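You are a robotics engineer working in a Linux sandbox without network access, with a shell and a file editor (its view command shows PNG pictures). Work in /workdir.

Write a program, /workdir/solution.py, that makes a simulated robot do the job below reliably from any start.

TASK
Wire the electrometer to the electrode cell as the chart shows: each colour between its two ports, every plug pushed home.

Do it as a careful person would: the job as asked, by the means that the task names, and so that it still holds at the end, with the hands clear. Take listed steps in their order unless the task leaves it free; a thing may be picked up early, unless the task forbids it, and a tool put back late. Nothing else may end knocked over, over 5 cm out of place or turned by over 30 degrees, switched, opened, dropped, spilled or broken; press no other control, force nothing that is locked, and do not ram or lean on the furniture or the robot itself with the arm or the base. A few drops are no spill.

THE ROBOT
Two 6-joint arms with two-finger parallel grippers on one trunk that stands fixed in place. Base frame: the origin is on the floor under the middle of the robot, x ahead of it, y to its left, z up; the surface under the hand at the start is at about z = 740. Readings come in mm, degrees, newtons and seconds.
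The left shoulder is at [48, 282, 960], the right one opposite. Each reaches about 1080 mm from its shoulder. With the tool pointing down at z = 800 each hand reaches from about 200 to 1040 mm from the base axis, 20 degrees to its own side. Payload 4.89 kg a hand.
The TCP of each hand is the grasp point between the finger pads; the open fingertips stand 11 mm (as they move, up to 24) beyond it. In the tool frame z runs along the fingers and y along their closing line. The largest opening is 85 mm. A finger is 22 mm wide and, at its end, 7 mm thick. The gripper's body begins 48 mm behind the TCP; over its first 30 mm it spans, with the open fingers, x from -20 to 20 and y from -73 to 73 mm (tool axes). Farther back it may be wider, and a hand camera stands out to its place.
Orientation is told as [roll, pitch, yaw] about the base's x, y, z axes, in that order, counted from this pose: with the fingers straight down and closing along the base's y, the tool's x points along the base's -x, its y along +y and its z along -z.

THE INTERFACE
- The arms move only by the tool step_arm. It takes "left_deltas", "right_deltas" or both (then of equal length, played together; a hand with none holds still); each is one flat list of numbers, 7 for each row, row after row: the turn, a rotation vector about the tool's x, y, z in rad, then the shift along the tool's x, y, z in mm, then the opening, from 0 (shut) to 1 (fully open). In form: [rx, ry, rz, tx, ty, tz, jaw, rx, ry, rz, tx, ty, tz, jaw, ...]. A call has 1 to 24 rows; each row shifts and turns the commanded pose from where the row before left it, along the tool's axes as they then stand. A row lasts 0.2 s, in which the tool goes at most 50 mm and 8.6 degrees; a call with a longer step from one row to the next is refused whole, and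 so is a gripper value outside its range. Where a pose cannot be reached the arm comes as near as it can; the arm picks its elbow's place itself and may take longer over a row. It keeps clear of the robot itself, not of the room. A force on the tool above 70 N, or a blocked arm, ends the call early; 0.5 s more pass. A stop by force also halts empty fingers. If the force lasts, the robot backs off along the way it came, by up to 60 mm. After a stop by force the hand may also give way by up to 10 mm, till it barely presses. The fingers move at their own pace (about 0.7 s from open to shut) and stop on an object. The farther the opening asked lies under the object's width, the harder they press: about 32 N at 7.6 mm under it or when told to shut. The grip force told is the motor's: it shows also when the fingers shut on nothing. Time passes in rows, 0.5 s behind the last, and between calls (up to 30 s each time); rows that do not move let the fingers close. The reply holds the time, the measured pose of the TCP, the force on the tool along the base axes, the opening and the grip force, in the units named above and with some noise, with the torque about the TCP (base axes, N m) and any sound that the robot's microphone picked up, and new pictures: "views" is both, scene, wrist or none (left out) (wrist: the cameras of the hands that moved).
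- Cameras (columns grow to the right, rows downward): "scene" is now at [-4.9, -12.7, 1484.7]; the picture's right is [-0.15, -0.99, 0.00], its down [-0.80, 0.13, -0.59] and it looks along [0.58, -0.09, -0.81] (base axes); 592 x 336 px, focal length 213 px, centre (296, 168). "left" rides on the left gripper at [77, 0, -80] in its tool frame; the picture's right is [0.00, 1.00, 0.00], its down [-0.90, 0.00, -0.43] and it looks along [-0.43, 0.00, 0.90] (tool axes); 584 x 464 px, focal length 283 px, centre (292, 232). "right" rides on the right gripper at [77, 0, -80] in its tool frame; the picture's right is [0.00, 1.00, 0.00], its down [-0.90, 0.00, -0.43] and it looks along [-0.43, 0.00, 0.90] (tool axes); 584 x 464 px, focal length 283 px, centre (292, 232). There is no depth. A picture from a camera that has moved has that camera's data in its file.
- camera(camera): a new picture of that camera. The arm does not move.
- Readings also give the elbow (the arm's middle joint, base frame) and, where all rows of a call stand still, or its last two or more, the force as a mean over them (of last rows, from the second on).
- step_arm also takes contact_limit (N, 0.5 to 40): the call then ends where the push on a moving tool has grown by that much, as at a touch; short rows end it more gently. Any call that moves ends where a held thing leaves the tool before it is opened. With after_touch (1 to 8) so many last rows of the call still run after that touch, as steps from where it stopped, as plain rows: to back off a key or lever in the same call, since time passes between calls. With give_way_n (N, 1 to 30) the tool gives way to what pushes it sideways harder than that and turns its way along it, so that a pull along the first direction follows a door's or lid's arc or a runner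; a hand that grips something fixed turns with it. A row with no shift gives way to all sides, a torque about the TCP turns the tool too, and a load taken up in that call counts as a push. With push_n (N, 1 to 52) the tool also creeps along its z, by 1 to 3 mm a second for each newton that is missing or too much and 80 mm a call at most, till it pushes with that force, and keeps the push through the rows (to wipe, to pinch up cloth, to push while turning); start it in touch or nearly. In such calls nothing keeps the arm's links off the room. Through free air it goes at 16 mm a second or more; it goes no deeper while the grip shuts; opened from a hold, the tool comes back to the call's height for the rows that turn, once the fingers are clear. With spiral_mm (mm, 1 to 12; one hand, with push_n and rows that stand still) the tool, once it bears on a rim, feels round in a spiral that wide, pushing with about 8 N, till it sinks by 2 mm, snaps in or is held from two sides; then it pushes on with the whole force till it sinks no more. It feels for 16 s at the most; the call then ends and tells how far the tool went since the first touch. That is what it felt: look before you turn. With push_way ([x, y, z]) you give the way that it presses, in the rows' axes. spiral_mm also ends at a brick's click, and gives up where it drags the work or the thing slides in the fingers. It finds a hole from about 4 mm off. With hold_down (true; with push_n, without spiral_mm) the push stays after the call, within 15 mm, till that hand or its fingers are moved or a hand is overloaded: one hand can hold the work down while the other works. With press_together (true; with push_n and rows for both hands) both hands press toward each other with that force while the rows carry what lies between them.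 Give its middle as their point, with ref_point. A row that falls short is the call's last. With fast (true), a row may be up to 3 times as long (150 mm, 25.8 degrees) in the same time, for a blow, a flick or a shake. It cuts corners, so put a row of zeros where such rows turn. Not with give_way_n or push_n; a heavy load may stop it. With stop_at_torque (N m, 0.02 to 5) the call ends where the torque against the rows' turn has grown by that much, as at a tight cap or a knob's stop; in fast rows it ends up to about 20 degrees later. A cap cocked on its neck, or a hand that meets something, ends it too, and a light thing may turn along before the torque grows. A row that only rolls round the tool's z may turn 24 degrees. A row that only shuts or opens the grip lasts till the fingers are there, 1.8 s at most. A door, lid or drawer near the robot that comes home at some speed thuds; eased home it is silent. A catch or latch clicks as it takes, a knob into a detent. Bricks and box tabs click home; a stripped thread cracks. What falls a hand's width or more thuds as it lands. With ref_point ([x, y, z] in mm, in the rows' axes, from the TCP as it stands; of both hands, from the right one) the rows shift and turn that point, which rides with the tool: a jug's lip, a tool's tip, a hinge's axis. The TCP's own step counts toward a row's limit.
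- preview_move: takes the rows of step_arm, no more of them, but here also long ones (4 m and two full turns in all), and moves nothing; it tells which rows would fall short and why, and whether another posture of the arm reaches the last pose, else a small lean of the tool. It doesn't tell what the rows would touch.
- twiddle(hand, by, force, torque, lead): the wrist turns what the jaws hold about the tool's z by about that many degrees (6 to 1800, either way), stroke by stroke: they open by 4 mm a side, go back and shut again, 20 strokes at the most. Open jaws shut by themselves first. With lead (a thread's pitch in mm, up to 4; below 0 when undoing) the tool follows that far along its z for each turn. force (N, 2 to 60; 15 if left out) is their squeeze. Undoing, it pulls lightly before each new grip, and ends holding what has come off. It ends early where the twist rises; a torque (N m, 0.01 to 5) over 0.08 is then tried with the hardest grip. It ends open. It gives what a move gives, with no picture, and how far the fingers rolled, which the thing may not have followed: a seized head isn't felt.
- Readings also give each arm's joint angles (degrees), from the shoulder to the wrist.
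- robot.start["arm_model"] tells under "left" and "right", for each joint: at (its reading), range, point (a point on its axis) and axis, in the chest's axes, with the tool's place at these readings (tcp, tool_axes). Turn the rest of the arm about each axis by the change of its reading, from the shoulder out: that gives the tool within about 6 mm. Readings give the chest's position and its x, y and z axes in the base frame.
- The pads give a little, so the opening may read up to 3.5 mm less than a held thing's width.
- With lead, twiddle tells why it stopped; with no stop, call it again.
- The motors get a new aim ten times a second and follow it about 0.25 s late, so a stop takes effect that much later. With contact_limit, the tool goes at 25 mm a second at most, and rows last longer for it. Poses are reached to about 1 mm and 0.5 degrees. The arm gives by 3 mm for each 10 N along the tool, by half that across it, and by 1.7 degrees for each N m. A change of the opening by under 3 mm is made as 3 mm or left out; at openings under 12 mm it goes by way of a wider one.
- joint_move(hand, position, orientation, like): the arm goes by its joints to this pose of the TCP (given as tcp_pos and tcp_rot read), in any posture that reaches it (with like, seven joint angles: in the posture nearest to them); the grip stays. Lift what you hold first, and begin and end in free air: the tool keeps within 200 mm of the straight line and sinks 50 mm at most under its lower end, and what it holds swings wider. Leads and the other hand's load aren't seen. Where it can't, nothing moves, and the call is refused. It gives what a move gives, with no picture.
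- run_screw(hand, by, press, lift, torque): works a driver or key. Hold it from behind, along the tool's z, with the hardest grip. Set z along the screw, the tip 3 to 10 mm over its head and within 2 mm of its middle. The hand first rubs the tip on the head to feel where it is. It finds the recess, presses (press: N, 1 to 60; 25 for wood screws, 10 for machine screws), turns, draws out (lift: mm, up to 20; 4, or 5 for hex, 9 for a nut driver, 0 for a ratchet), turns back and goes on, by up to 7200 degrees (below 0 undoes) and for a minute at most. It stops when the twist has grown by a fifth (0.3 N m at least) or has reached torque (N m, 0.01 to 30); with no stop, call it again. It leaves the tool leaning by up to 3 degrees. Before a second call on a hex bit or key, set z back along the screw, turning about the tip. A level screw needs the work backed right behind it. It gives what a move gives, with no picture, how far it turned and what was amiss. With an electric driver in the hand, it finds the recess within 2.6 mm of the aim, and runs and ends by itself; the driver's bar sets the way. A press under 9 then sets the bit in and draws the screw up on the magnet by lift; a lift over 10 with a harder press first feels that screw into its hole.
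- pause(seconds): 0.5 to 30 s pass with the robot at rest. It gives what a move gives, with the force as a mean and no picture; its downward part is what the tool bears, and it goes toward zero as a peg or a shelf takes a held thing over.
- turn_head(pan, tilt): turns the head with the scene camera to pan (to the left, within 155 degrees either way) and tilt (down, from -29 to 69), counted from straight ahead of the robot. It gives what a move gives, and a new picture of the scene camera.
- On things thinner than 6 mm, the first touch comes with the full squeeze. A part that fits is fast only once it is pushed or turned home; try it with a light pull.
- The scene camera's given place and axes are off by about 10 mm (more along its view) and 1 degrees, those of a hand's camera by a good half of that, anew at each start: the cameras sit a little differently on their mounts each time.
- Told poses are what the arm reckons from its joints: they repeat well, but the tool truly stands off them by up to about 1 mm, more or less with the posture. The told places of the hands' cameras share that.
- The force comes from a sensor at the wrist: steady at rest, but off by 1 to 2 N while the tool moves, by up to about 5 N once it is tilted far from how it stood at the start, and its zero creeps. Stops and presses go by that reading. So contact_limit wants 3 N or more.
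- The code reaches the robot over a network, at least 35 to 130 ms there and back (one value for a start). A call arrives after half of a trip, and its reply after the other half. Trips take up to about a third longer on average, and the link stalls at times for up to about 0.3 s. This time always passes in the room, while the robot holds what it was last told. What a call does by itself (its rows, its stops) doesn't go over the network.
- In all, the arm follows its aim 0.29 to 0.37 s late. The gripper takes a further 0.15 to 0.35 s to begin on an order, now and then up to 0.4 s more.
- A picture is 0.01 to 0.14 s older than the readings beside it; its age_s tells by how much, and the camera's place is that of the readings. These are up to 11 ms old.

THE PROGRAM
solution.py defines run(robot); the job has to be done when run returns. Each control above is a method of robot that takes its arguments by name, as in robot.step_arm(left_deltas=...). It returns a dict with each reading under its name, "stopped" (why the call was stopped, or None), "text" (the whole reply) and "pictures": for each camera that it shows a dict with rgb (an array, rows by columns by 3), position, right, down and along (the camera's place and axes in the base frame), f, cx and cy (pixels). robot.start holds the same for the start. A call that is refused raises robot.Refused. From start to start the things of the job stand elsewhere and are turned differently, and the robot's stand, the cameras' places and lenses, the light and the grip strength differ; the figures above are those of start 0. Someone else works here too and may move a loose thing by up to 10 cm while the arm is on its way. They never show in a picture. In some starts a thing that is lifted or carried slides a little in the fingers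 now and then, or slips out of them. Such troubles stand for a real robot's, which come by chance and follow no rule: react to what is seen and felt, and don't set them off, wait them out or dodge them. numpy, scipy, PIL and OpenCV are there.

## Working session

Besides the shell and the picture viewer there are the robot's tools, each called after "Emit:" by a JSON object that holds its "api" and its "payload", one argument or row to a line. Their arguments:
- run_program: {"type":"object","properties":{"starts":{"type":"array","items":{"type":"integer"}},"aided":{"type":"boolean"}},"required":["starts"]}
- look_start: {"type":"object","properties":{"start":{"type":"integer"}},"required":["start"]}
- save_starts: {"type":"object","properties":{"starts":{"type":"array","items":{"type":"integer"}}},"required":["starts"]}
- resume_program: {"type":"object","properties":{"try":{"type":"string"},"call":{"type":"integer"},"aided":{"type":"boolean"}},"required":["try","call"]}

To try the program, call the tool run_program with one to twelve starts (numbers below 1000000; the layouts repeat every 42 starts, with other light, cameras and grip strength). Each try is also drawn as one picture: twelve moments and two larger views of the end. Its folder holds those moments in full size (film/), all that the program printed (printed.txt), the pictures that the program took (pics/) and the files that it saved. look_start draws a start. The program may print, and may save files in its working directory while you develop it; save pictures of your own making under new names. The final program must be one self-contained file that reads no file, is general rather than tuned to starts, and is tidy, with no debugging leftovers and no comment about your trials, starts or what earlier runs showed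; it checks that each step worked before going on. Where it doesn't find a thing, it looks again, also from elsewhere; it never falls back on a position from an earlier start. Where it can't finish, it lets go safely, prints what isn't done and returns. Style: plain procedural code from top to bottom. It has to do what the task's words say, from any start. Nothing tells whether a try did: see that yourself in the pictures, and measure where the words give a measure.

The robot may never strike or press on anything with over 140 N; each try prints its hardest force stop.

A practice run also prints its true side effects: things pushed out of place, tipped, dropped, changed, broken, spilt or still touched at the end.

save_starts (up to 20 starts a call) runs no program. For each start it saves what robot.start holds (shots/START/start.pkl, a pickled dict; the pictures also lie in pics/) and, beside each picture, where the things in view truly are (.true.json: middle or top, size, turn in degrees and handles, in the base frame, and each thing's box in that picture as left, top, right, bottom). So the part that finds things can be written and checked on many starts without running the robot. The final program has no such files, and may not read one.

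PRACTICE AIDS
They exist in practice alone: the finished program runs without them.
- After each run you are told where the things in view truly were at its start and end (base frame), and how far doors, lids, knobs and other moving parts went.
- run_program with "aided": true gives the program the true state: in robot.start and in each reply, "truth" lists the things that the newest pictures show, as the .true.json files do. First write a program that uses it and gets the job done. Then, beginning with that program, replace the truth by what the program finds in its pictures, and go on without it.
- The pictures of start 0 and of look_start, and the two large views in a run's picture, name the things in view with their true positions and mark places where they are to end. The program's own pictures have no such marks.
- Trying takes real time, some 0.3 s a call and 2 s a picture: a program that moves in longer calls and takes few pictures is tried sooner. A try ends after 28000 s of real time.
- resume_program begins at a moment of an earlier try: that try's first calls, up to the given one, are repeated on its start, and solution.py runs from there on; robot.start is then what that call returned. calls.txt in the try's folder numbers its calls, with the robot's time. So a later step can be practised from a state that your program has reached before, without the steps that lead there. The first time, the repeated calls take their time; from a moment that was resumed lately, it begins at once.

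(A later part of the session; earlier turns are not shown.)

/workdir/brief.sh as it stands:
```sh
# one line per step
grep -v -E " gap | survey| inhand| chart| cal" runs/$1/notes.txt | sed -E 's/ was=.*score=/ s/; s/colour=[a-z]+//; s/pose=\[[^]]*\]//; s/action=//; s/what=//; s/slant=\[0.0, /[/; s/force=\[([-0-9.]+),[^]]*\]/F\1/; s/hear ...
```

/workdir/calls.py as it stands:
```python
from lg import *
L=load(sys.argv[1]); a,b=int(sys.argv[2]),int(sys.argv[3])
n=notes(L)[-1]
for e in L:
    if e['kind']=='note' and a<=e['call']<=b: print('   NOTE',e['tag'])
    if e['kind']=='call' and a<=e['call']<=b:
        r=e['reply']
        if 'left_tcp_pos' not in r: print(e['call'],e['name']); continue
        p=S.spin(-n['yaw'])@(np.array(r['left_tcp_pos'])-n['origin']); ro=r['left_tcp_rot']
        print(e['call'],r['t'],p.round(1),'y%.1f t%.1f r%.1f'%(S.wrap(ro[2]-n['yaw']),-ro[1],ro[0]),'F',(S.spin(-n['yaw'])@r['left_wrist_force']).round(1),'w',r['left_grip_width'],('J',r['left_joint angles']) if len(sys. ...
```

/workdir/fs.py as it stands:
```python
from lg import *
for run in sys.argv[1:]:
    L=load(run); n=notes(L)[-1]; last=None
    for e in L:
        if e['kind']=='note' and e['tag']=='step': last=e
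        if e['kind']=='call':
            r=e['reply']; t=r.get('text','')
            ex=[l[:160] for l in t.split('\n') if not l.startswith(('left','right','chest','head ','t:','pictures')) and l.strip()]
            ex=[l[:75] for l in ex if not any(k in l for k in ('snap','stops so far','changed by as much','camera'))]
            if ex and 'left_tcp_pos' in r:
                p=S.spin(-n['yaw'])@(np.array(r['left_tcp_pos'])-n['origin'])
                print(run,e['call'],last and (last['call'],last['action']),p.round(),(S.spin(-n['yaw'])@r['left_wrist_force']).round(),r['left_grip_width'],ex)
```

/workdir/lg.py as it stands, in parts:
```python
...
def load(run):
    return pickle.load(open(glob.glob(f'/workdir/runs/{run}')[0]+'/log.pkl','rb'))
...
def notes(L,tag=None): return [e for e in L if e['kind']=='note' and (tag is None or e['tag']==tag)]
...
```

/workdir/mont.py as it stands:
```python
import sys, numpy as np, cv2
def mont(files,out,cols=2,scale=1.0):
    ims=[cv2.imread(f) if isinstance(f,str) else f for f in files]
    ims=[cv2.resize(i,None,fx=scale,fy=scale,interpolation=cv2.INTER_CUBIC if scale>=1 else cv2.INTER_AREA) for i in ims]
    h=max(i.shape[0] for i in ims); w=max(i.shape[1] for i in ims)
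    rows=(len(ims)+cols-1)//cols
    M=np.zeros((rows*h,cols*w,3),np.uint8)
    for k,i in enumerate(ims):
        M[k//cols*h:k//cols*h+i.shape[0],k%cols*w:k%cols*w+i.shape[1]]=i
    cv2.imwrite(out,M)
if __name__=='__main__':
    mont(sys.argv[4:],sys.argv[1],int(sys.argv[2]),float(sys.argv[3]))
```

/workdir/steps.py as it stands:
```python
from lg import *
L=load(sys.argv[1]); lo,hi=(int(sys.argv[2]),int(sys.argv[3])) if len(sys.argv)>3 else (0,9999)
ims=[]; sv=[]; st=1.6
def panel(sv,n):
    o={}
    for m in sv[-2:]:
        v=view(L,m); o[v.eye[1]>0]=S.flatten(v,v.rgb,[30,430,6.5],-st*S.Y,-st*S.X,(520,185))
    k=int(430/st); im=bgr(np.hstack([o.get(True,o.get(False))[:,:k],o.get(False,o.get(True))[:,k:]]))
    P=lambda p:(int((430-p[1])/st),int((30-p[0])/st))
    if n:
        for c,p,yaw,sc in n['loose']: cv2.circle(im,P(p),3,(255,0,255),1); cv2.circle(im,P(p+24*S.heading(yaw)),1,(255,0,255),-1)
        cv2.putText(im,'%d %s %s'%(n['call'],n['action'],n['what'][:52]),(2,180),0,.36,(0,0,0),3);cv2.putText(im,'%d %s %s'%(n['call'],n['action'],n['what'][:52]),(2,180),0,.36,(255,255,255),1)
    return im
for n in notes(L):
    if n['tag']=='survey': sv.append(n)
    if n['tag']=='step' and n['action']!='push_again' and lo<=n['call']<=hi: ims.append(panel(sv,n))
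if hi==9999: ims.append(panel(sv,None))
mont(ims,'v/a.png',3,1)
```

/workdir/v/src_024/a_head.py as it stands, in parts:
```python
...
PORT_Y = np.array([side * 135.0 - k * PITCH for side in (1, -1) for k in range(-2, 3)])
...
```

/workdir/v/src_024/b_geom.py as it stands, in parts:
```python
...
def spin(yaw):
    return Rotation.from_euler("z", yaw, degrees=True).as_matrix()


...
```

Emit:
{"api": "run_program", "payload": {
  "starts": [97,107,46,57,58,103,66,95,64,44,47,70],
  "aided": true
}}

```text
start 97: the program ran to its end; ended at 1247 s after 251 calls; force stops 0; side effects: none; picture: runs/024_start97/film.png
truly, at the start (base frame, mm): red test lead middle [822.0, 336.0, 743.0]; red plug middle [734.0, 200.0, 746.0], turned -48.0 degrees; red plug middle [706.0, 223.0, 746.0], turned 152.0 degrees; white test lead middle [504.0, -127.0, 744.0]; white plug middle [620.0, -21.0, 747.0], turned 164.0 degrees; white plug middle [646.0, -43.0, 746.0], turned -50.0 degrees; blue test lead middle [799.0, 211.0, 743.0]; blue plug middle [903.0, 335.0, 746.0], turned 118.0 degrees; blue plug middle [927.0, 309.0, 746.0], turned -38.0 degrees; green test lead middle [557.0, -96.0, 744.0]; green plug middle [559.0, 67.0, 746.0], turned 0.0 degrees; green plug middle [596.0, 59.0, 746.0], turned -11.0 degrees; yellow test lead middle [861.0, 187.0, 743.0]; yellow plug middle [776.0, 49.0, 746.0], turned 156.0 degrees; yellow plug middle [747.0, 71.0, 746.0], turned 148.0 degrees; air filter middle [999.0, 391.0, 760.0], turned -135.0 degrees
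truly, at the end (base frame, mm): red test lead middle [664.0, 56.0, 756.0]; red plug middle [616.0, -129.0, 778.0], turned -135.0 degrees; red plug middle [868.0, 122.0, 778.0], turned 23.0 degrees; white test lead middle [640.0, 19.0, 767.0]; white plug middle [585.0, -160.0, 778.0], turned -135.0 degrees; white plug middle [807.0, 62.0, 778.0], turned -134.0 degrees; blue test lead middle [668.0, 88.0, 754.0]; blue plug middle [837.0, 92.0, 778.0], turned 43.0 degrees; blue plug middle [707.0, -38.0, 778.0], turned 43.0 degrees; green test lead middle [720.0, 38.0, 758.0]; green plug middle [898.0, 153.0, 778.0], turned 44.0 degrees; green plug middle [677.0, -68.0, 778.0], turned 45.0 degrees; yellow test lead middle [611.0, 67.0, 757.0]; yellow plug middle [776.0, 31.0, 778.0], turned -138.0 degrees; yellow plug middle [646.0, -99.0, 778.0], turned 44.0 degrees; dial thermometer middle [1035.0, 307.0, 791.0], turned -135.0 degrees
All ten plugs are home.
real 2023 cpu 132

start 107: the program ran to its end; ended at 1040 s after 223 calls; force stops 0; side effects: none; picture: runs/024_start107/film.png
truly, at the start (base frame, mm): red test lead middle [845.0, 251.0, 745.0]; red plug middle [704.0, 180.0, 750.0], turned -69.0 degrees; red plug middle [684.0, 217.0, 747.0], turned -69.0 degrees; white test lead middle [572.0, -22.0, 743.0]; white plug middle [718.0, 47.0, 746.0], turned 99.0 degrees; white plug middle [730.0, 13.0, 746.0], turned -17.0 degrees; blue test lead middle [817.0, 253.0, 744.0]; blue plug middle [935.0, 362.0, 746.0], turned -50.0 degrees; blue plug middle [958.0, 333.0, 747.0], turned 173.0 degrees; green test lead middle [453.0, 14.0, 736.0]; green plug middle [577.0, 116.0, 746.0], turned -58.0 degrees; green plug middle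 [596.0, 85.0, 746.0], turned -58.0 degrees; yellow test lead middle [910.0, 210.0, 744.0]; yellow plug middle [805.0, 82.0, 746.0], turned 137.0 degrees; yellow plug middle [785.0, 114.0, 746.0], turned 130.0 degrees
truly, at the end (base frame, mm): red test lead middle [712.0, 98.0, 759.0]; red plug middle [651.0, -94.0, 778.0], turned 43.0 degrees; red plug middle [903.0, 158.0, 778.0], turned 44.0 degrees; white test lead middle [652.0, 66.0, 758.0]; white plug middle [621.0, -124.0, 778.0], turned 43.0 degrees; white plug middle [842.0, 97.0, 778.0], turned 45.0 degrees; blue test lead middle [723.0, 134.0, 757.0]; blue plug middle [743.0, -3.0, 778.0], turned -133.0 degrees; blue plug middle [873.0, 127.0, 778.0], turned 24.0 degrees; green test lead middle [723.0, 140.0, 759.0]; green plug middle [712.0, -33.0, 778.0], turned 43.0 degrees; yellow test lead middle [690.0, 97.0, 755.0]; yellow plug middle [682.0, -64.0, 778.0], turned 45.0 degrees; yellow plug middle [812.0, 66.0, 778.0], turned -133.0 degrees
All ten plugs are home.
real 1784 cpu 113

start 46: the program ran to its end; ended at 1110 s after 215 calls; force stops 0; side effects: none; picture: runs/024_start46/film.png
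truly, at the start (base frame, mm): red test lead middle [415.0, 681.0, 743.0]; red plug middle [425.0, 520.0, 746.0], turned -12.0 degrees; red plug middle [389.0, 521.0, 746.0], turned -169.0 degrees; white test lead middle [497.0, 280.0, 743.0]; white plug middle [507.0, 445.0, 746.0], turned 171.0 degrees; white plug middle [538.0, 430.0, 746.0], turned 155.0 degrees; blue test lead middle [477.0, 646.0, 743.0]; blue plug middle [456.0, 804.0, 746.0], turned 179.0 degrees; blue plug middle [491.0, 808.0, 746.0], turned 9.0 degrees; green test lead middle [424.0, 233.0, 744.0]; green plug middle [381.0, 387.0, 746.0], turned -158.0 degrees; green plug middle [422.0, 393.0, 746.0], turned -171.0 degrees; yellow test lead middle [551.0, 698.0, 743.0]; yellow plug middle [556.0, 536.0, 746.0], turned -166.0 degrees; yellow plug middle [520.0, 539.0, 746.0], turned -176.0 degrees
truly, at the end (base frame, mm): red test lead middle [475.0, 478.0, 762.0]; red plug middle [577.0, 294.0, 778.0], turned 73.0 degrees; white test lead middle [496.0, 383.0, 763.0]; white plug middle [577.0, 251.0, 778.0], turned 90.0 degrees; white plug middle [577.0, 564.0, 778.0], turned 90.0 degrees; blue test lead middle [437.0, 530.0, 755.0]; blue plug middle [577.0, 607.0, 778.0], turned 83.0 degrees; blue plug middle [577.0, 423.0, 778.0], turned -89.0 degrees; green test lead middle [471.0, 535.0, 760.0]; green plug middle [577.0, 380.0, 778.0], turned 91.0 degrees; yellow test lead middle [508.0, 465.0, 771.0]; yellow plug middle [577.0, 337.0, 778.0], turned 89.0 degrees; yellow plug middle [577.0, 521.0, 778.0], turned -89.0 degrees
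All ten plugs are home.
real 1813 cpu 107

start 57: the program ran to its end; ended at 1027 s after 215 calls; force stops 0; side effects: none; picture: runs/024_start57/film.png
truly, at the start (base frame, mm): red test lead middle [410.0, 741.0, 743.0]; red plug middle [415.0, 579.0, 746.0], turned -15.0 degrees; red plug middle [380.0, 582.0, 746.0], turned -170.0 degrees; white test lead middle [437.0, 201.0, 744.0]; white plug middle [505.0, 351.0, 746.0], turned -50.0 degrees; white plug middle [542.0, 309.0, 747.0], turned 142.0 degrees; blue test lead middle [465.0, 608.0, 743.0]; blue plug middle [457.0, 769.0, 746.0], turned 156.0 degrees; blue plug middle [493.0, 767.0, 746.0], turned 8.0 degrees; green test lead middle [392.0, 227.0, 744.0]; green plug middle [382.0, 387.0, 746.0], turned 176.0 degrees; green plug middle [418.0, 386.0, 746.0], turned 173.0 degrees; yellow test lead middle [530.0, 642.0, 743.0]; yellow plug middle [542.0, 482.0, 746.0], turned -172.0 degrees; yellow plug middle [506.0, 481.0, 746.0], turned -175.0 degrees; air filter middle [480.0, 933.0, 760.0], turned -90.0 degrees
truly, at the end (base frame, mm): red test lead middle [456.0, 478.0, 757.0]; red plug middle [577.0, 294.0, 778.0], turned -84.0 degrees; white test lead middle [473.0, 404.0, 757.0]; white plug middle [577.0, 564.0, 778.0], turned 104.0 degrees; white plug middle [577.0, 251.0, 778.0], turned 93.0 degrees; blue test lead middle [436.0, 501.0, 757.0]; blue plug middle [577.0, 423.0, 778.0], turned 86.0 degrees; blue plug middle [577.0, 607.0, 778.0], turned -88.0 degrees; green test lead middle [450.0, 523.0, 756.0]; green plug middle [577.0, 380.0, 778.0], turned -88.0 degrees; yellow test lead middle [487.0, 460.0, 764.0]; yellow plug middle [577.0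, 337.0, 778.0], turned -73.0 degrees; yellow plug middle [577.0, 521.0, 778.0], turned -90.0 degrees
All ten plugs are home.
real 1687 cpu 95

start 58: the program ran to its end; ended at 1637 s after 327 calls; force stops 0; side effects: none; picture: runs/024_start58/film.png
truly, at the start (base frame, mm): red test lead middle [748.0, 247.0, 743.0]; red plug middle [639.0, 128.0, 746.0], turned -60.0 degrees; red plug middle [615.0, 155.0, 746.0], turned 145.0 degrees; white test lead middle [417.0, -167.0, 743.0]; white plug middle [546.0, -70.0, 746.0], turned 111.0 degrees; white plug middle [564.0, -101.0, 746.0], turned -6.0 degrees; blue test lead middle [715.0, 107.0, 743.0]; blue plug middle [813.0, 236.0, 746.0], turned 117.0 degrees; blue plug middle [839.0, 211.0, 746.0], turned -31.0 degrees; green test lead middle [377.0, -55.0, 733.0]; green plug middle [515.0, 28.0, 746.0], turned -69.0 degrees; green plug middle [528.0, -6.0, 746.0], turned -69.0 degrees; yellow test lead middle [843.0, 129.0, 743.0]; yellow plug middle [729.0, 14.0, 746.0], turned 151.0 degrees; yellow plug middle [706.0, 42.0, 746.0], turned 138.0 degrees; air filter middle [928.0, 320.0, 760.0], turned -135.0 degrees
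truly, at the end (base frame, mm): red test lead middle [577.0, -4.0, 756.0]; red plug middle [797.0, 52.0, 778.0], turned 43.0 degrees; red plug middle [545.0, -200.0, 778.0], turned 36.0 degrees; white test lead middle [539.0, -20.0, 755.0]; white plug middle [736.0, -9.0, 778.0], turned 43.0 degrees; white plug middle [515.0, -230.0, 778.0], turned 37.0 degrees; blue test lead middle [607.0, 48.0, 753.0]; blue plug middle [636.0, -108.0, 778.0], turned 42.0 degrees; blue plug middle [766.0, 21.0, 778.0], turned -132.0 degrees; green test lead middle [664.0, 25.0, 779.0]; green plug middle [606.0, -139.0, 778.0], turned -135.0 degrees; green plug middle [827.0, 82.0, 778.0], turned -135.0 degrees; yellow test lead middle [607.0, -10.0, 777.0]; yellow plug middle [576.0, -169.0, 778.0], turned 44.0 degrees; yellow plug middle [706.0, -39.0, 778.0], turned 44.0 degrees
All ten plugs are home.
real 2878 cpu 145

start 103: the program ran to its end; ended at 873 s after 187 calls; force stops 0; side effects: none; picture: runs/024_start103/film.png
truly, at the start (base frame, mm): red test lead middle [774.0, 291.0, 743.0]; red plug middle [692.0, 152.0, 746.0], turned -45.0 degrees; red plug middle [664.0, 174.0, 746.0], turned 155.0 degrees; white test lead middle [494.0, -127.0, 743.0]; white plug middle [606.0, -10.0, 746.0], turned 122.0 degrees; white plug middle [629.0, -38.0, 746.0], turned -1.0 degrees; blue test lead middle [794.0, 188.0, 743.0]; blue plug middle [893.0, 316.0, 746.0], turned 116.0 degrees; blue plug middle [919.0, 291.0, 746.0], turned -32.0 degrees; green test lead middle [524.0, -42.0, 743.0]; green plug middle [606.0, 84.0, 746.0], turned 156.0 degrees; green plug middle [640.0, 72.0, 746.0], turned -7.0 degrees; yellow test lead middle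 [867.0, 183.0, 743.0]; yellow plug middle [768.0, 57.0, 746.0], turned 145.0 degrees; yellow plug middle [740.0, 80.0, 746.0], turned 142.0 degrees
truly, at the end (base frame, mm): red test lead middle [644.0, 55.0, 759.0]; red plug middle [867.0, 122.0, 778.0], turned 41.0 degrees; red plug middle [616.0, -129.0, 778.0], turned -131.0 degrees; white test lead middle [602.0, 42.0, 759.0]; white plug middle [807.0, 62.0, 778.0], turned 45.0 degrees; white plug middle [586.0, -160.0, 778.0], turned 49.0 degrees; blue test lead middle [682.0, 96.0, 758.0]; blue plug middle [837.0, 92.0, 778.0], turned 44.0 degrees; blue plug middle [707.0, -38.0, 778.0], turned 44.0 degrees; green test lead middle [689.0, 96.0, 758.0]; green plug middle [677.0, -68.0, 778.0], turned -134.0 degrees; yellow test lead middle [710.0, 53.0, 760.0]; yellow plug middle [646.0, -99.0, 778.0], turned -135.0 degrees; yellow plug middle [776.0, 31.0, 778.0], turned 45.0 degrees
All ten plugs are home.
real 1422 cpu 87

start 66: the program ran to its end; ended at 920 s after 199 calls; force stops 0; side effects: none; picture: runs/024_start66/film.png
truly, at the start (base frame, mm): red test lead middle [414.0, 683.0, 743.0]; red plug middle [424.0, 521.0, 746.0], turned -9.0 degrees; red plug middle [388.0, 524.0, 746.0], turned 179.0 degrees; white test lead middle [470.0, 199.0, 744.0]; white plug middle [481.0, 359.0, 746.0], turned 172.0 degrees; white plug middle [517.0, 355.0, 746.0], turned 171.0 degrees; blue test lead middle [475.0, 588.0, 743.0]; blue plug middle [457.0, 749.0, 746.0], turned 167.0 degrees; blue plug middle [493.0, 749.0, 746.0], turned 7.0 degrees; green test lead middle [422.0, 167.0, 743.0]; green plug middle [386.0, 327.0, 746.0], turned 8.0 degrees; green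 plug middle [421.0, 326.0, 746.0], turned 0.0 degrees; yellow test lead middle [534.0, 630.0, 743.0]; yellow plug middle [560.0, 473.0, 746.0], turned -165.0 degrees; yellow plug middle [525.0, 467.0, 746.0], turned -168.0 degrees
truly, at the end (base frame, mm): red test lead middle [460.0, 405.0, 757.0]; red plug middle [577.0, 600.0, 778.0], turned -82.0 degrees; white test lead middle [446.0, 362.0, 753.0]; white plug middle [577.0, 514.0, 778.0], turned -88.0 degrees; blue test lead middle [449.0, 461.0, 761.0]; blue plug middle [577.0, 557.0, 778.0], turned 86.0 degrees; blue plug middle [577.0, 373.0, 778.0], turned 79.0 degrees; green test lead middle [445.0, 473.0, 756.0]; green plug middle [577.0, 643.0, 778.0], turned 80.0 degrees; green plug middle [577.0, 330.0, 778.0], turned 83.0 degrees; yellow test lead middle [522.0, 452.0, 763.0]; yellow plug middle [577.0, 287.0, 778.0], turned 85.0 degrees; yellow plug middle [577.0, 471.0, 778.0], turned 81.0 degrees; dial thermometer middle [566.0, 849.0, 791.0], turned -90.0 degrees; specimen carrier middle [565.0, 913.0, 823.0], turned -90.0 degrees; air filter middle [480.0, 883.0, 760.0], turned -90.0 degrees
All ten plugs are home.
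real 1441 cpu 94

start 95: the program ran to its end; ended at 1426 s after 289 calls; force stops 0; side effects: none; picture: runs/024_start95/film.png
truly, at the start (base frame, mm): red test lead middle [633.0, 242.0, 743.0]; red plug middle [547.0, 105.0, 746.0], turned -48.0 degrees; red plug middle [519.0, 127.0, 746.0], turned 152.0 degrees; white test lead middle [445.0, -143.0, 744.0]; white plug middle [566.0, -35.0, 746.0], turned 114.0 degrees; white plug middle [585.0, -65.0, 746.0], turned -26.0 degrees; blue test lead middle [641.0, 159.0, 743.0]; blue plug middle [739.0, 288.0, 746.0], turned 115.0 degrees; blue plug middle [765.0, 263.0, 746.0], turned -31.0 degrees; green test lead middle [459.0, -127.0, 743.0]; green plug middle [473.0, 35.0, 746.0], turned 162.0 degrees; green plug middle [507.0, 25.0, 746.0], turned -18.0 degrees; yellow test lead middle [758.0, 130.0, 743.0]; yellow plug middle [653.0, 4.0, 746.0], turned 130.0 degrees; yellow plug middle [633.0, 34.0, 746.0], turned 127.0 degrees; air filter middle [893.0, 356.0, 760.0], turned -135.0 degrees
truly, at the end (base frame, mm): red test lead middle [551.0, 20.0, 767.0]; red plug middle [510.0, -164.0, 778.0], turned -70.0 degrees; red plug middle [761.0, 87.0, 778.0], turned -134.0 degrees; white test lead middle [511.0, -9.0, 762.0]; white plug middle [480.0, -195.0, 778.0], turned -135.0 degrees; white plug middle [701.0, 26.0, 778.0], turned -134.0 degrees; blue test lead middle [564.0, 72.0, 765.0]; blue plug middle [731.0, 57.0, 778.0], turned 41.0 degrees; blue plug middle [601.0, -73.0, 778.0], turned 44.0 degrees; green test lead middle [612.0, 51.0, 760.0]; green plug middle [792.0, 118.0, 778.0], turned 44.0 degrees; green plug middle [570.0, -104.0, 778.0], turned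 46.0 degrees; yellow test lead middle [614.0, 4.0, 761.0]; yellow plug middle [540.0, -134.0, 778.0], turned 42.0 degrees; yellow plug middle [670.0, -4.0, 778.0], turned 56.0 degrees; dial thermometer middle [929.0, 271.0, 791.0], turned -135.0 degrees
All ten plugs are home.
real 2253 cpu 144

start 64: the program ran to its end; ended at 862 s after 190 calls; force stops 0; side effects: none; picture: runs/024_start64/film.png
truly, at the start (base frame, mm): red test lead middle [406.0, 710.0, 743.0]; red plug middle [419.0, 549.0, 746.0], turned -12.0 degrees; red plug middle [383.0, 550.0, 746.0], turned -167.0 degrees; white test lead middle [524.0, 304.0, 744.0]; white plug middle [524.0, 465.0, 746.0], turned 177.0 degrees; white plug middle [547.0, 463.0, 746.0], turned 178.0 degrees; blue test lead middle [472.0, 683.0, 743.0]; blue plug middle [457.0, 844.0, 746.0], turned 159.0 degrees; blue plug middle [493.0, 843.0, 746.0], turned 11.0 degrees; green test lead middle [480.0, 261.0, 743.0]; green plug middle [402.0, 401.0, 746.0], turned 24.0 degrees; green plug middle [435.0, 417.0, 746.0], turned 19.0 degrees; yellow test lead middle [533.0, 718.0, 743.0]; yellow plug middle [556.0, 560.0, 746.0], turned -166.0 degrees; yellow plug middle [521.0, 555.0, 746.0], turned -169.0 degrees
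truly, at the end (base frame, mm): red test lead middle [458.0, 520.0, 759.0]; red plug middle [577.0, 344.0, 778.0], turned 89.0 degrees; white test lead middle [482.0, 451.0, 764.0]; white plug middle [577.0, 301.0, 778.0], turned 90.0 degrees; white plug middle [577.0, 614.0, 778.0], turned -88.0 degrees; blue test lead middle [472.0, 574.0, 759.0]; blue plug middle [577.0, 657.0, 778.0], turned -86.0 degrees; blue plug middle [577.0, 473.0, 778.0], turned -87.0 degrees; green test lead middle [467.0, 547.0, 758.0]; green plug middle [577.0, 430.0, 778.0], turned 90.0 degrees; yellow test lead middle [513.0, 550.0, 768.0]; yellow plug middle [577.0, 387.0, 778.0], turned 90.0 degrees; yellow plug middle [577.0, 571.0, 778.0], turned 90.0 degrees
All ten plugs are home.
real 1553 cpu 86

start 44: the program ran to its end; ended at 1177 s after 239 calls; force stops 0; side effects: none; picture: runs/024_start44/film.png
truly, at the start (base frame, mm): red test lead middle [432.0, 706.0, 743.0]; red plug middle [418.0, 546.0, 746.0], turned -19.0 degrees; red plug middle [383.0, 552.0, 746.0], turned -180.0 degrees; white test lead middle [560.0, 242.0, 743.0]; white plug middle [502.0, 382.0, 746.0], turned -149.0 degrees; white plug middle [531.0, 402.0, 746.0], turned 49.0 degrees; blue test lead middle [476.0, 638.0, 743.0]; blue plug middle [458.0, 799.0, 747.0], turned -143.0 degrees; blue plug middle [493.0, 799.0, 746.0], turned 13.0 degrees; green test lead middle [390.0, 278.0, 743.0]; green plug middle [390.0, 440.0, 746.0], turned 167.0 degrees; green plug middle [426.0, 436.0, 746.0], turned 34.0 degrees; yellow test lead middle [531.0, 701.0, 743.0]; yellow plug middle [563.0, 543.0, 746.0], turned -150.0 degrees; yellow plug middle [528.0, 540.0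, 746.0], turned -164.0 degrees
truly, at the end (base frame, mm): red test lead middle [454.0, 470.0, 756.0]; red plug middle [577.0, 294.0, 778.0], turned 84.0 degrees; white test lead middle [521.0, 380.0, 761.0]; white plug middle [577.0, 251.0, 778.0], turned 90.0 degrees; blue test lead middle [455.0, 518.0, 766.0]; blue plug middle [577.0, 423.0, 778.0], turned 90.0 degrees; green test lead middle [466.0, 519.0, 762.0]; green plug middle [577.0, 380.0, 778.0], turned 88.0 degrees; yellow test lead middle [534.0, 479.0, 769.0]; yellow plug middle [577.0, 337.0, 778.0], turned 89.0 degrees
All ten plugs are home.
real 2032 cpu 123

start 47: the program ran to its end; ended at 1033 s after 211 calls; force stops 0; side effects: none; picture: runs/024_start47/film.png
truly, at the start (base frame, mm): red test lead middle [762.0, 402.0, 743.0]; red plug middle [656.0, 280.0, 746.0], turned -56.0 degrees; red plug middle [631.0, 307.0, 746.0], turned 144.0 degrees; white test lead middle [474.0, 4.0, 743.0]; white plug middle [596.0, 110.0, 746.0], turned 118.0 degrees; white plug middle [616.0, 80.0, 746.0], turned -16.0 degrees; blue test lead middle [748.0, 295.0, 743.0]; blue plug middle [852.0, 419.0, 746.0], turned 118.0 degrees; blue plug middle [877.0, 393.0, 746.0], turned -38.0 degrees; green test lead middle [378.0, 47.0, 743.0]; green plug middle [504.0, 147.0, 746.0], turned 113.0 degrees; green plug middle [523.0, 117.0, 746.0], turned -27.0 degrees; yellow test lead middle [848.0, 287.0, 743.0]; yellow plug middle [744.0, 164.0, 746.0], turned 147.0 degrees; yellow plug middle [719.0, 190.0, 746.0], turned 140.0 degrees
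truly, at the end (base frame, mm): red test lead middle [619.0, 182.0, 754.0]; red plug middle [832.0, 229.0, 778.0], turned 43.0 degrees; red plug middle [580.0, -23.0, 778.0], turned -130.0 degrees; white test lead middle [574.0, 154.0, 755.0]; white plug middle [771.0, 168.0, 778.0], turned 41.0 degrees; white plug middle [550.0, -53.0, 778.0], turned 45.0 degrees; blue test lead middle [638.0, 232.0, 753.0]; blue plug middle [802.0, 198.0, 778.0], turned 35.0 degrees; blue plug middle [672.0, 68.0, 778.0], turned -130.0 degrees; green test lead middle [651.0, 225.0, 755.0]; green plug middle [862.0, 259.0, 778.0], turned 44.0 degrees; green plug middle [641.0, 38.0, 778.0], turned 44.0 degrees; yellow test lead middle [617.0, 197.0, 758.0]; yellow plug middle [611.0, 7.0, 778.0], turned -142.0 degrees; yellow plug middle [741.0, 138.0, 778.0], turned -127.0 degrees; dial thermometer middle [1000.0, 413.0, 791.0], turned -135.0 degrees
All ten plugs are home.
real 1821 cpu 102

start 70: the program ran to its end; ended at 1425 s after 276 calls; force stops 0; side effects: none; picture: runs/024_start70/film.png
truly, at the start (base frame, mm): red test lead middle [489.0, 587.0, 743.0]; red plug middle [474.0, 426.0, 746.0], turned -20.0 degrees; red plug middle [439.0, 433.0, 746.0], turned -178.0 degrees; white test lead middle [572.0, 108.0, 743.0]; white plug middle [571.0, 270.0, 746.0], turned 168.0 degrees; white plug middle [607.0, 266.0, 746.0], turned 34.0 degrees; blue test lead middle [564.0, 580.0, 745.0]; blue plug middle [637.0, 720.0, 746.0], turned 148.0 degrees; blue plug middle [669.0, 705.0, 746.0], turned -20.0 degrees; green test lead middle [406.0, 130.0, 734.0]; green plug middle [446.0, 285.0, 746.0], turned -24.0 degrees; green plug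 middle [479.0, 271.0, 746.0], turned -24.0 degrees; yellow test lead middle [567.0, 671.0, 743.0]; yellow plug middle [598.0, 535.0, 746.0], turned -176.0 degrees; yellow plug middle [563.0, 539.0, 746.0], turned 179.0 degrees; air filter middle [530.0, 833.0, 760.0], turned -90.0 degrees
truly, at the end (base frame, mm): red test lead middle [504.0, 372.0, 758.0]; red plug middle [627.0, 550.0, 778.0], turned -91.0 degrees; red plug middle [627.0, 194.0, 778.0], turned -80.0 degrees; white test lead middle [516.0, 315.0, 756.0]; white plug middle [627.0, 151.0, 778.0], turned 90.0 degrees; white plug middle [627.0, 464.0, 778.0], turned 84.0 degrees; blue test lead middle [477.0, 425.0, 763.0]; blue plug middle [627.0, 507.0, 778.0], turned 46.0 degrees; blue plug middle [627.0, 323.0, 778.0], turned 90.0 degrees; green test lead middle [494.0, 418.0, 760.0]; green plug middle [627.0, 593.0, 778.0], turned -89.0 degrees; green plug middle [627.0, 280.0, 778.0], turned -89.0 degrees; yellow test lead middle [570.0, 341.0, 776.0]; yellow plug middle [627.0, 237.0, 778.0], turned -88.0 degrees; yellow plug middle [627.0, 421.0, 778.0], turned 80.0 degrees
All ten plugs are home.
real 2451 cpu 167
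```

```bash
cd /workdir; python3 fs.py $(ls runs | grep ^024) | cut -c1-200; for r in $(ls runs | grep ^024); do echo $r $(grep -c " step " runs/$r/notes.txt) steps; grep " step " runs/$r/notes.txt | awk '{print $4}' | sort | uniq -c | tr '\n' ' '; echo "snaps $(grep -c 'push.*snap' runs/$r/notes.txt) caught $(grep -c caught runs/$r/notes.txt) shed $(grep -c shed runs/$r/notes.txt)"; grep " gap " runs/$r/notes.txt | tail -10 | awk '{printf "%s:%s ",$4,$5}' | sed 's/port=//g; s/gap=//g'; echo; done
```

```text
024_start107 132 (110, 'move_plug') [ -59. -175.  251.] [-1.  0.  0.] 21.1 ['heard: thud']
024_start97 215 (211, 'lift_lead') [ -50. -221.   55.] [-1. -0.  0.] 12.8 ['heard: pop']
024_start103 15 steps
     14 action=move_plug       1 action=push_again snaps 15 caught 1 shed 0
1:0.22 8:0.51 9:-1.07 6:-0.42 0:0.21 2:0.22 5:0.11 7:-0.32 3:0.03 4:0.53 
024_start107 18 steps
     17 action=move_plug       1 action=pull_cord snaps 18 caught 0 shed 0
1:-0.03 0:-0.50 9:-0.86 8:0.38 4:-0.29 3:-0.52 7:0.21 6:0.19 5:0.04 2:-0.07 
024_start44 20 steps
      1 action=fetch_up      15 action=move_plug       1 action=pull_cord       3 action=push_again snaps 18 caught 0 shed 0
8:2.12 8:0.39 0:-0.04 9:-1.05 6:-4.13 3:0.17 4:1.89 7:0.47 2:0.40 5:-0.24 
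024_start46 19 steps
     15 action=move_plug       3 action=pull_cord       1 action=push_again snaps 16 caught 0 shed 0
1:0.16 8:0.26 0:-0.16 9:-1.13 6:-0.56 5:0.13 2:-0.07 3:-0.47 7:0.35 4:0.68 
024_start47 18 steps
     13 action=move_plug       4 action=pull_cord       1 action=push_again snaps 18 caught 1 shed 0
1:0.36 8:0.34 0:0.24 9:-0.93 4:0.99 3:0.53 5:0.15 2:0.69 6:0.16 7:0.52 
024_start57 18 steps
     14 action=move_plug       4 action=pull_cord snaps 19 caught 0 shed 0
1:0.34 9:-0.84 6:-0.09 0:-0.21 8:0.10 3:0.06 2:0.15 5:-0.14 7:0.37 4:0.24 
024_start58 29 steps
      1 action=fetch_up      15 action=move_plug      11 action=pull_cord       2 action=push_again snaps 19 caught 8 shed 2
1:0.10 8:0.15 9:-0.44 6:0.39 2:0.34 4:0.22 7:0.29 5:0.93 3:-0.13 0:-0.27 
024_start64 15 steps
     14 action=move_plug       1 action=push_again snaps 16 caught 0 shed 0
1:0.03 8:0.15 0:-0.29 9:-0.54 6:-0.55 2:0.23 5:-5.20 4:-0.04 7:0.32 3:-1.02 
024_start66 17 steps
     15 action=move_plug       1 action=pull_cord       1 action=push_again snaps 20 caught 0 shed 0
1:-0.04 8:0.30 0:-0.13 9:-0.78 2:0.10 4:-0.72 7:-0.13 3:-0.22 6:-0.42 5:-0.16 
024_start70 26 steps
      1 action=fetch_up      19 action=move_plug       3 action=pull_cord       3 action=push_again snaps 20 caught 2 shed 0
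8:0.56 9:-0.87 6:0.42 3:-0.33 4:0.42 7:0.28 2:0.18 1:-0.34 5:-0.41 0:-0.41 
024_start95 24 steps
     17 action=move_plug       6 action=pull_cord       1 action=push_again snaps 20 caught 1 shed 0
2:0.33 1:0.20 0:0.14 8:0.34 7:0.42 4:0.35 9:-1.05 3:-0.02 5:0.23 6:0.13 
024_start97 21 steps
      1 action=lift_lead      13 action=move_plug       6 action=pull_cord       1 action=push_again snaps 19 caught 1 shed 0
1:0.35 0:-0.09 6:0.33 8:0.35 2:0.59 5:0.28 4:0.07 7:0.70 3:0.25 9:-0.57 
```

```bash
cd /workdir && sh brief.sh 024_start107 220 | sed -n '8,13p'; python3 calls.py 024_start107 122 134 | grep -v NOTE | cut -c1-160; python3 steps.py 024_start107 95 150; cp v/a.png v/b.png; grep " gap " runs/024_start64/notes.txt | grep "port=5" | tail -4;  grep " gap " runs/024_start44/notes.txt | grep -E "port=(6|4)" | tail -8
```

```text
81 t379 move_plug c3 (yellow@[-6, -10]/-82 grip(c2 t0 r0 l0) 4) | hover s0.98 | grip c9 cv2.20 | lay spot=[-100.0, -180.0, 6.5] turn=-82.63 |
89 t433 move_plug c5 (yellow@[-61, -30]/-35 grip(c1 t8 r0 l0) 4) | hover s0.96 | grip c0 cv4.71 | press F-2.5 | press F-3.4 | push gap=-0.93 F-12.9 (snap) | push gap=-1.21 F-22.3 (snap) |
102 t484 move_plug c16 (yellow@[-106, -141]/-89 grip(c4 t8 r0 l0) 7) | hover s0.97 | grip c9 cv2.20 | lay spot=[-110.0, -210.0, 6.5] turn=-88.92 |
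110 t534 move_plug c18 (yellow@[-117, -205]/-91 grip(c1 t8 r0 l0) 7) | hover s0.98 | grip c0 cv4.71 | press F-6.9 | press F-18.4 | press F-14.3 | press F-14.1 | press F-14.4 | press F-11.5 | press F-10.4 | press F-17.4 |
133 t609 move_plug c25 (white@[-128, -79]/69 grip(c9 t0 r0 l4) None) | hover s0.92 | grip c0 cv4.71 | lay spot=[-110.0, -180.0, 6.5] turn=70.17 |
141 t658 move_plug c14 (white@[-100, -174]/64 grip(c1 t8 r0 l0) 3) | hover s0.65 | grip c0 cv4.71 | press F-12.9 | press F-3.3 | press F-10.1 | press F-6.8 | press F-3.9 | push gap=-1.28 F-9.4 (snap) | push gap=-2.48 F-1
122 563.2 [ -40.7 -135.6   45.6] y0.2 t23.9 r-0.3 F [-12.2  -1.7  -0.4] w 12.9  
123 564.3 [ -40.6 -135.5   43. ] y0.2 t27.7 r-0.3 F [-11.1  -0.1   0.5] w 12.9  
124 566.1 [ -37.2 -135.4   56.7] y0.2 t3.1 r-0.2 F [-18.1   1.1  -3.6] w 12.9  
125 567.2 [ -36.1 -135.5   59.5] y0.4 t-0.8 r-0.3 F [-17.5   1.7  -2.8] w 12.9  
126 568.4 [ -34.9 -135.5   62.2] y-0.0 t-5.2 r-0.4 F [-21.4   0.8  -0.5] w 12.9  
127 569.5 [ -33.8 -135.4   64.7] y-0.0 t-9.2 r-0.2 F [-21.6   0.5  -0.8] w 12.9  
128 571.2 [ -65.9 -135.1   57.9] y-0.0 t7.9 r-0.1 F [-0.7  0.1 -0.1] w 12.9  
129 581.0 [-128.9 -270.2   34.4] y-0.0 t7.8 r-0.1 F [-0.8 -0.3  0.3] w 12.9  
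130 582.3 [-128.6 -270.3   26.7] y-0.0 t7.8 r-0.1 F [-0.9  0.4  0.4] w 12.9  
131 583.6 [-128.8 -270.4   26.6] y-0.1 t8.4 r0.0 F [-0.8  0.3 -0.1] w 21.1  
132 595.3 [ -58.9 -175.1  250.6] y0.1 t-9.7 r0.0 F [-1.1  0.2  0.3] w 21.1  ['heard: thud']
133 609.3 [-59.2 149.1 249.4] y0.1 t-9.7 r0.0 F [-0.9  0.1  0.7] w 21.1  
134 617.1 [-130.   -84.8   70.2] y68.7 t0.1 r0.0 F [-0.8  0.3  0.4] w 21.1  
147 t693 gap port=5 gap=0.15 aside=-0.41 score=0.91 turn=0.27
160 t743 gap port=5 gap=0.27 aside=-0.54 score=0.91 turn=0.39
174 t806 gap port=5 gap=-0.86 aside=-0.43 score=0.88 turn=0.21
190 t862 gap port=5 gap=-5.20 aside=-0.28 score=0.89 turn=-0.82
207 t1052 gap port=6 gap=-0.95 aside=-0.62 score=0.91 turn=1.46
207 t1052 gap port=4 gap=4.17 aside=-1.47 score=0.74 turn=0.21
208 t1055 gap port=4 gap=1.80 aside=-0.34 score=0.88 turn=-0.97
223 t1111 gap port=6 gap=-1.61 aside=-0.09 score=0.89 turn=-0.26
223 t1111 gap port=4 gap=4.60 aside=-1.34 score=0.74 turn=-1.02
224 t1114 gap port=4 gap=1.69 aside=-0.07 score=0.88 turn=-0.99
239 t1177 gap port=6 gap=-4.13 aside=-1.02 score=0.87 turn=3.11
239 t1177 gap port=4 gap=1.89 aside=-1.51 score=0.81 turn=4.60
```

View /workdir/v/b.png

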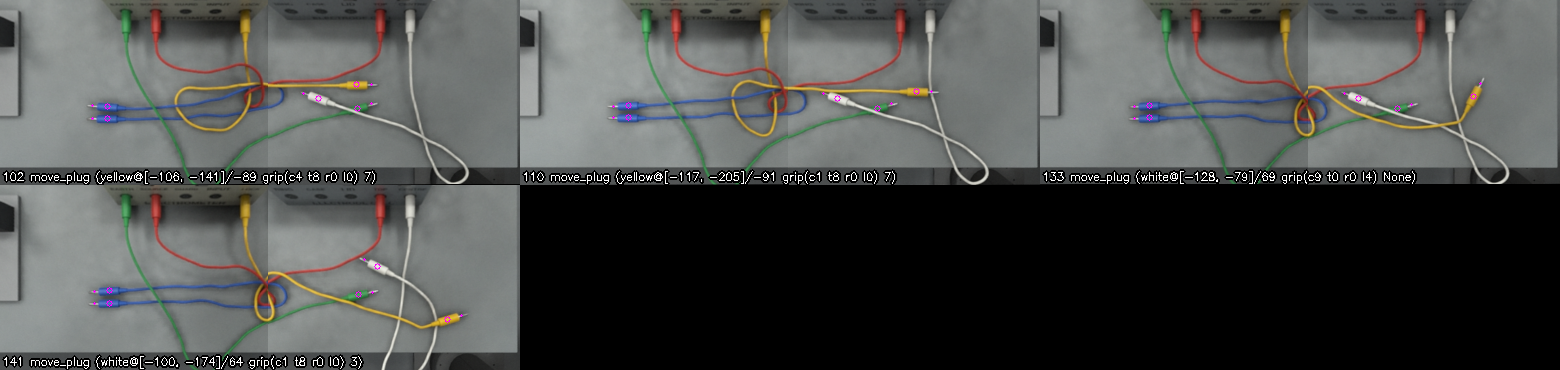

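```bash
cd /workdir && cat > t33.py <<'E'
from lg import *
for run in sys.argv[1:]:
    L=load(run); n=notes(L,'cal')[0]
    last={}
    for e in L:
        for t in (e.get('reply') or {}).get('truth') or []:
            if 'plug' in t['name']:
                p=S.spin(-n['yaw'])@(np.array(t['centre'])-n['origin'])
                k=int(np.argmin(abs(S.PORT_Y-p[1])))
                if abs(S.PORT_Y[k]-p[1])<4 and abs(p[2]-38.5)<4 and p[0]>-35: last[k]=(t['name'][0],p[0],e.get('call'))
    end=L[-1].get('call')
    print(run,' '.join('%s%.1f%s'%(last[k][0],last[k][1],'' if end-last[k][2]<6 else '(@%d)'%last[k][2]) if k in last else '--' for k in range(10)))
E
python3 t33.py $(ls runs | grep ^024); sh brief.sh 024_start44 230 | tail -8
```

```text
024_start103 g-14.2 r-14.2 b-14.3 w-14.3 y-14.4 b-14.5 g-14.5 y-14.6 r-14.6 w-14.0
024_start107 g-14.0 r-14.0 b-13.3 w-14.0 y-13.3 b-13.3 g-14.0 y-13.3 r-14.0 w-14.0
024_start44 g-13.7 r-13.6 b-13.6 w-13.5 y-13.5 b-13.4 g-13.3 y-13.3 r-13.2 w-13.1
024_start46 g-14.3 r-14.2 b-14.2 w-14.2 y-14.2 b-14.1 g-14.1 y-14.1 r-14.0 w-14.0
024_start47 g-13.4 r-13.4 b-12.7 w-13.4 y-13.3 b-12.6 g-13.3 y-12.6 r-13.3 w-13.2
024_start57 g-14.0 r-13.9 b-13.9 w-13.8 y-13.8 b-13.7 g-13.7 y-13.6 r-13.6 w-13.6
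024_start58 g-13.3 r-13.3 b-13.2 w-13.2 y-13.1 b-13.7 g-13.0 y-12.9 r-12.9 w-12.8
024_start64 g-14.1 r-14.1 b-14.0 w-14.0 y-13.9 b-13.7 g-13.7 y-13.6 r-13.5 w-13.5
024_start66 g-13.4 r-13.4 b-13.5 w-13.5 y-13.5 b-13.6 g-13.6 y-13.6 r-13.6 w-13.7
024_start70 g-14.6 r-14.6 b-14.5 w-14.4 y-14.4 b-14.2 g-14.1 y-14.1 r-14.0 w-13.9
024_start95 g-12.8 r-12.8 b-12.7 w-12.0 y-12.7 b-12.6 g-12.6 y-12.6 r-12.6 w-11.8
024_start97 g-13.8 r-13.0 b-13.7 w-13.7 y-13.7 b-13.7 g-13.6 y-13.6 r-13.6 w-13.6
156 t786 move_plug c25 (yellow@[-154, 204]/175 grip(c1 t8 r0 l0) 7) | hover s0.98 | grip c0 cv4.71 | press F-4.6 | press F-3.1 | push gap=0.15 F-15.0 (snap) | push gap=-0.75 F-22.5 (snap) |
173 t859 push_again cost=-50 (4) | push gap=1.20 F-18.7 () | push gap=0.80 F-23.4 () |
182 t899 move_plug c59 (blue@[-109, 118]/110 grip(c17 t0 r0 l4) None) | hover s0.73 |
189 t940 pull_cord c70 (blue [-125.2, 136.7, 6.5] grip(c11 t0 r0 l-0) 35) | cord length=95.00 opening=12.00 | lay spot=[-190.0, 180.0, 6.5] turn=95.20 |
198 t998 move_plug c48 (blue@[-100, 115]/125 grip(c14 t0 r-5 l0) None) | hover s0.95 | grip c15 cv2.20 | lay spot=[-130.0, 255.0, 6.5] turn=90.00 |
208 t1055 move_plug c26 (blue@[-158, 197]/61 grip(c1 t8 r0 l0) 2) | hover s0.90 | grip c0 cv4.71 | press F-2.1 | press F-3.3 | push gap=-0.61 F-10.2 (snap) | push gap=-0.81 F-18.8 (snap) |
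224 t1114 move_plug c23 (blue@[-124, 234]/97 grip(c1 t8 r0 l0) 5) | hover s0.89 | grip c0 cv4.71 | press F-2.4 | press F-6.7 | push gap=-0.95 F-10.2 (snap) | push gap=-1.55 F-16.0 (snap) | push gap=-3.15 F-21.7 (snap) |
```

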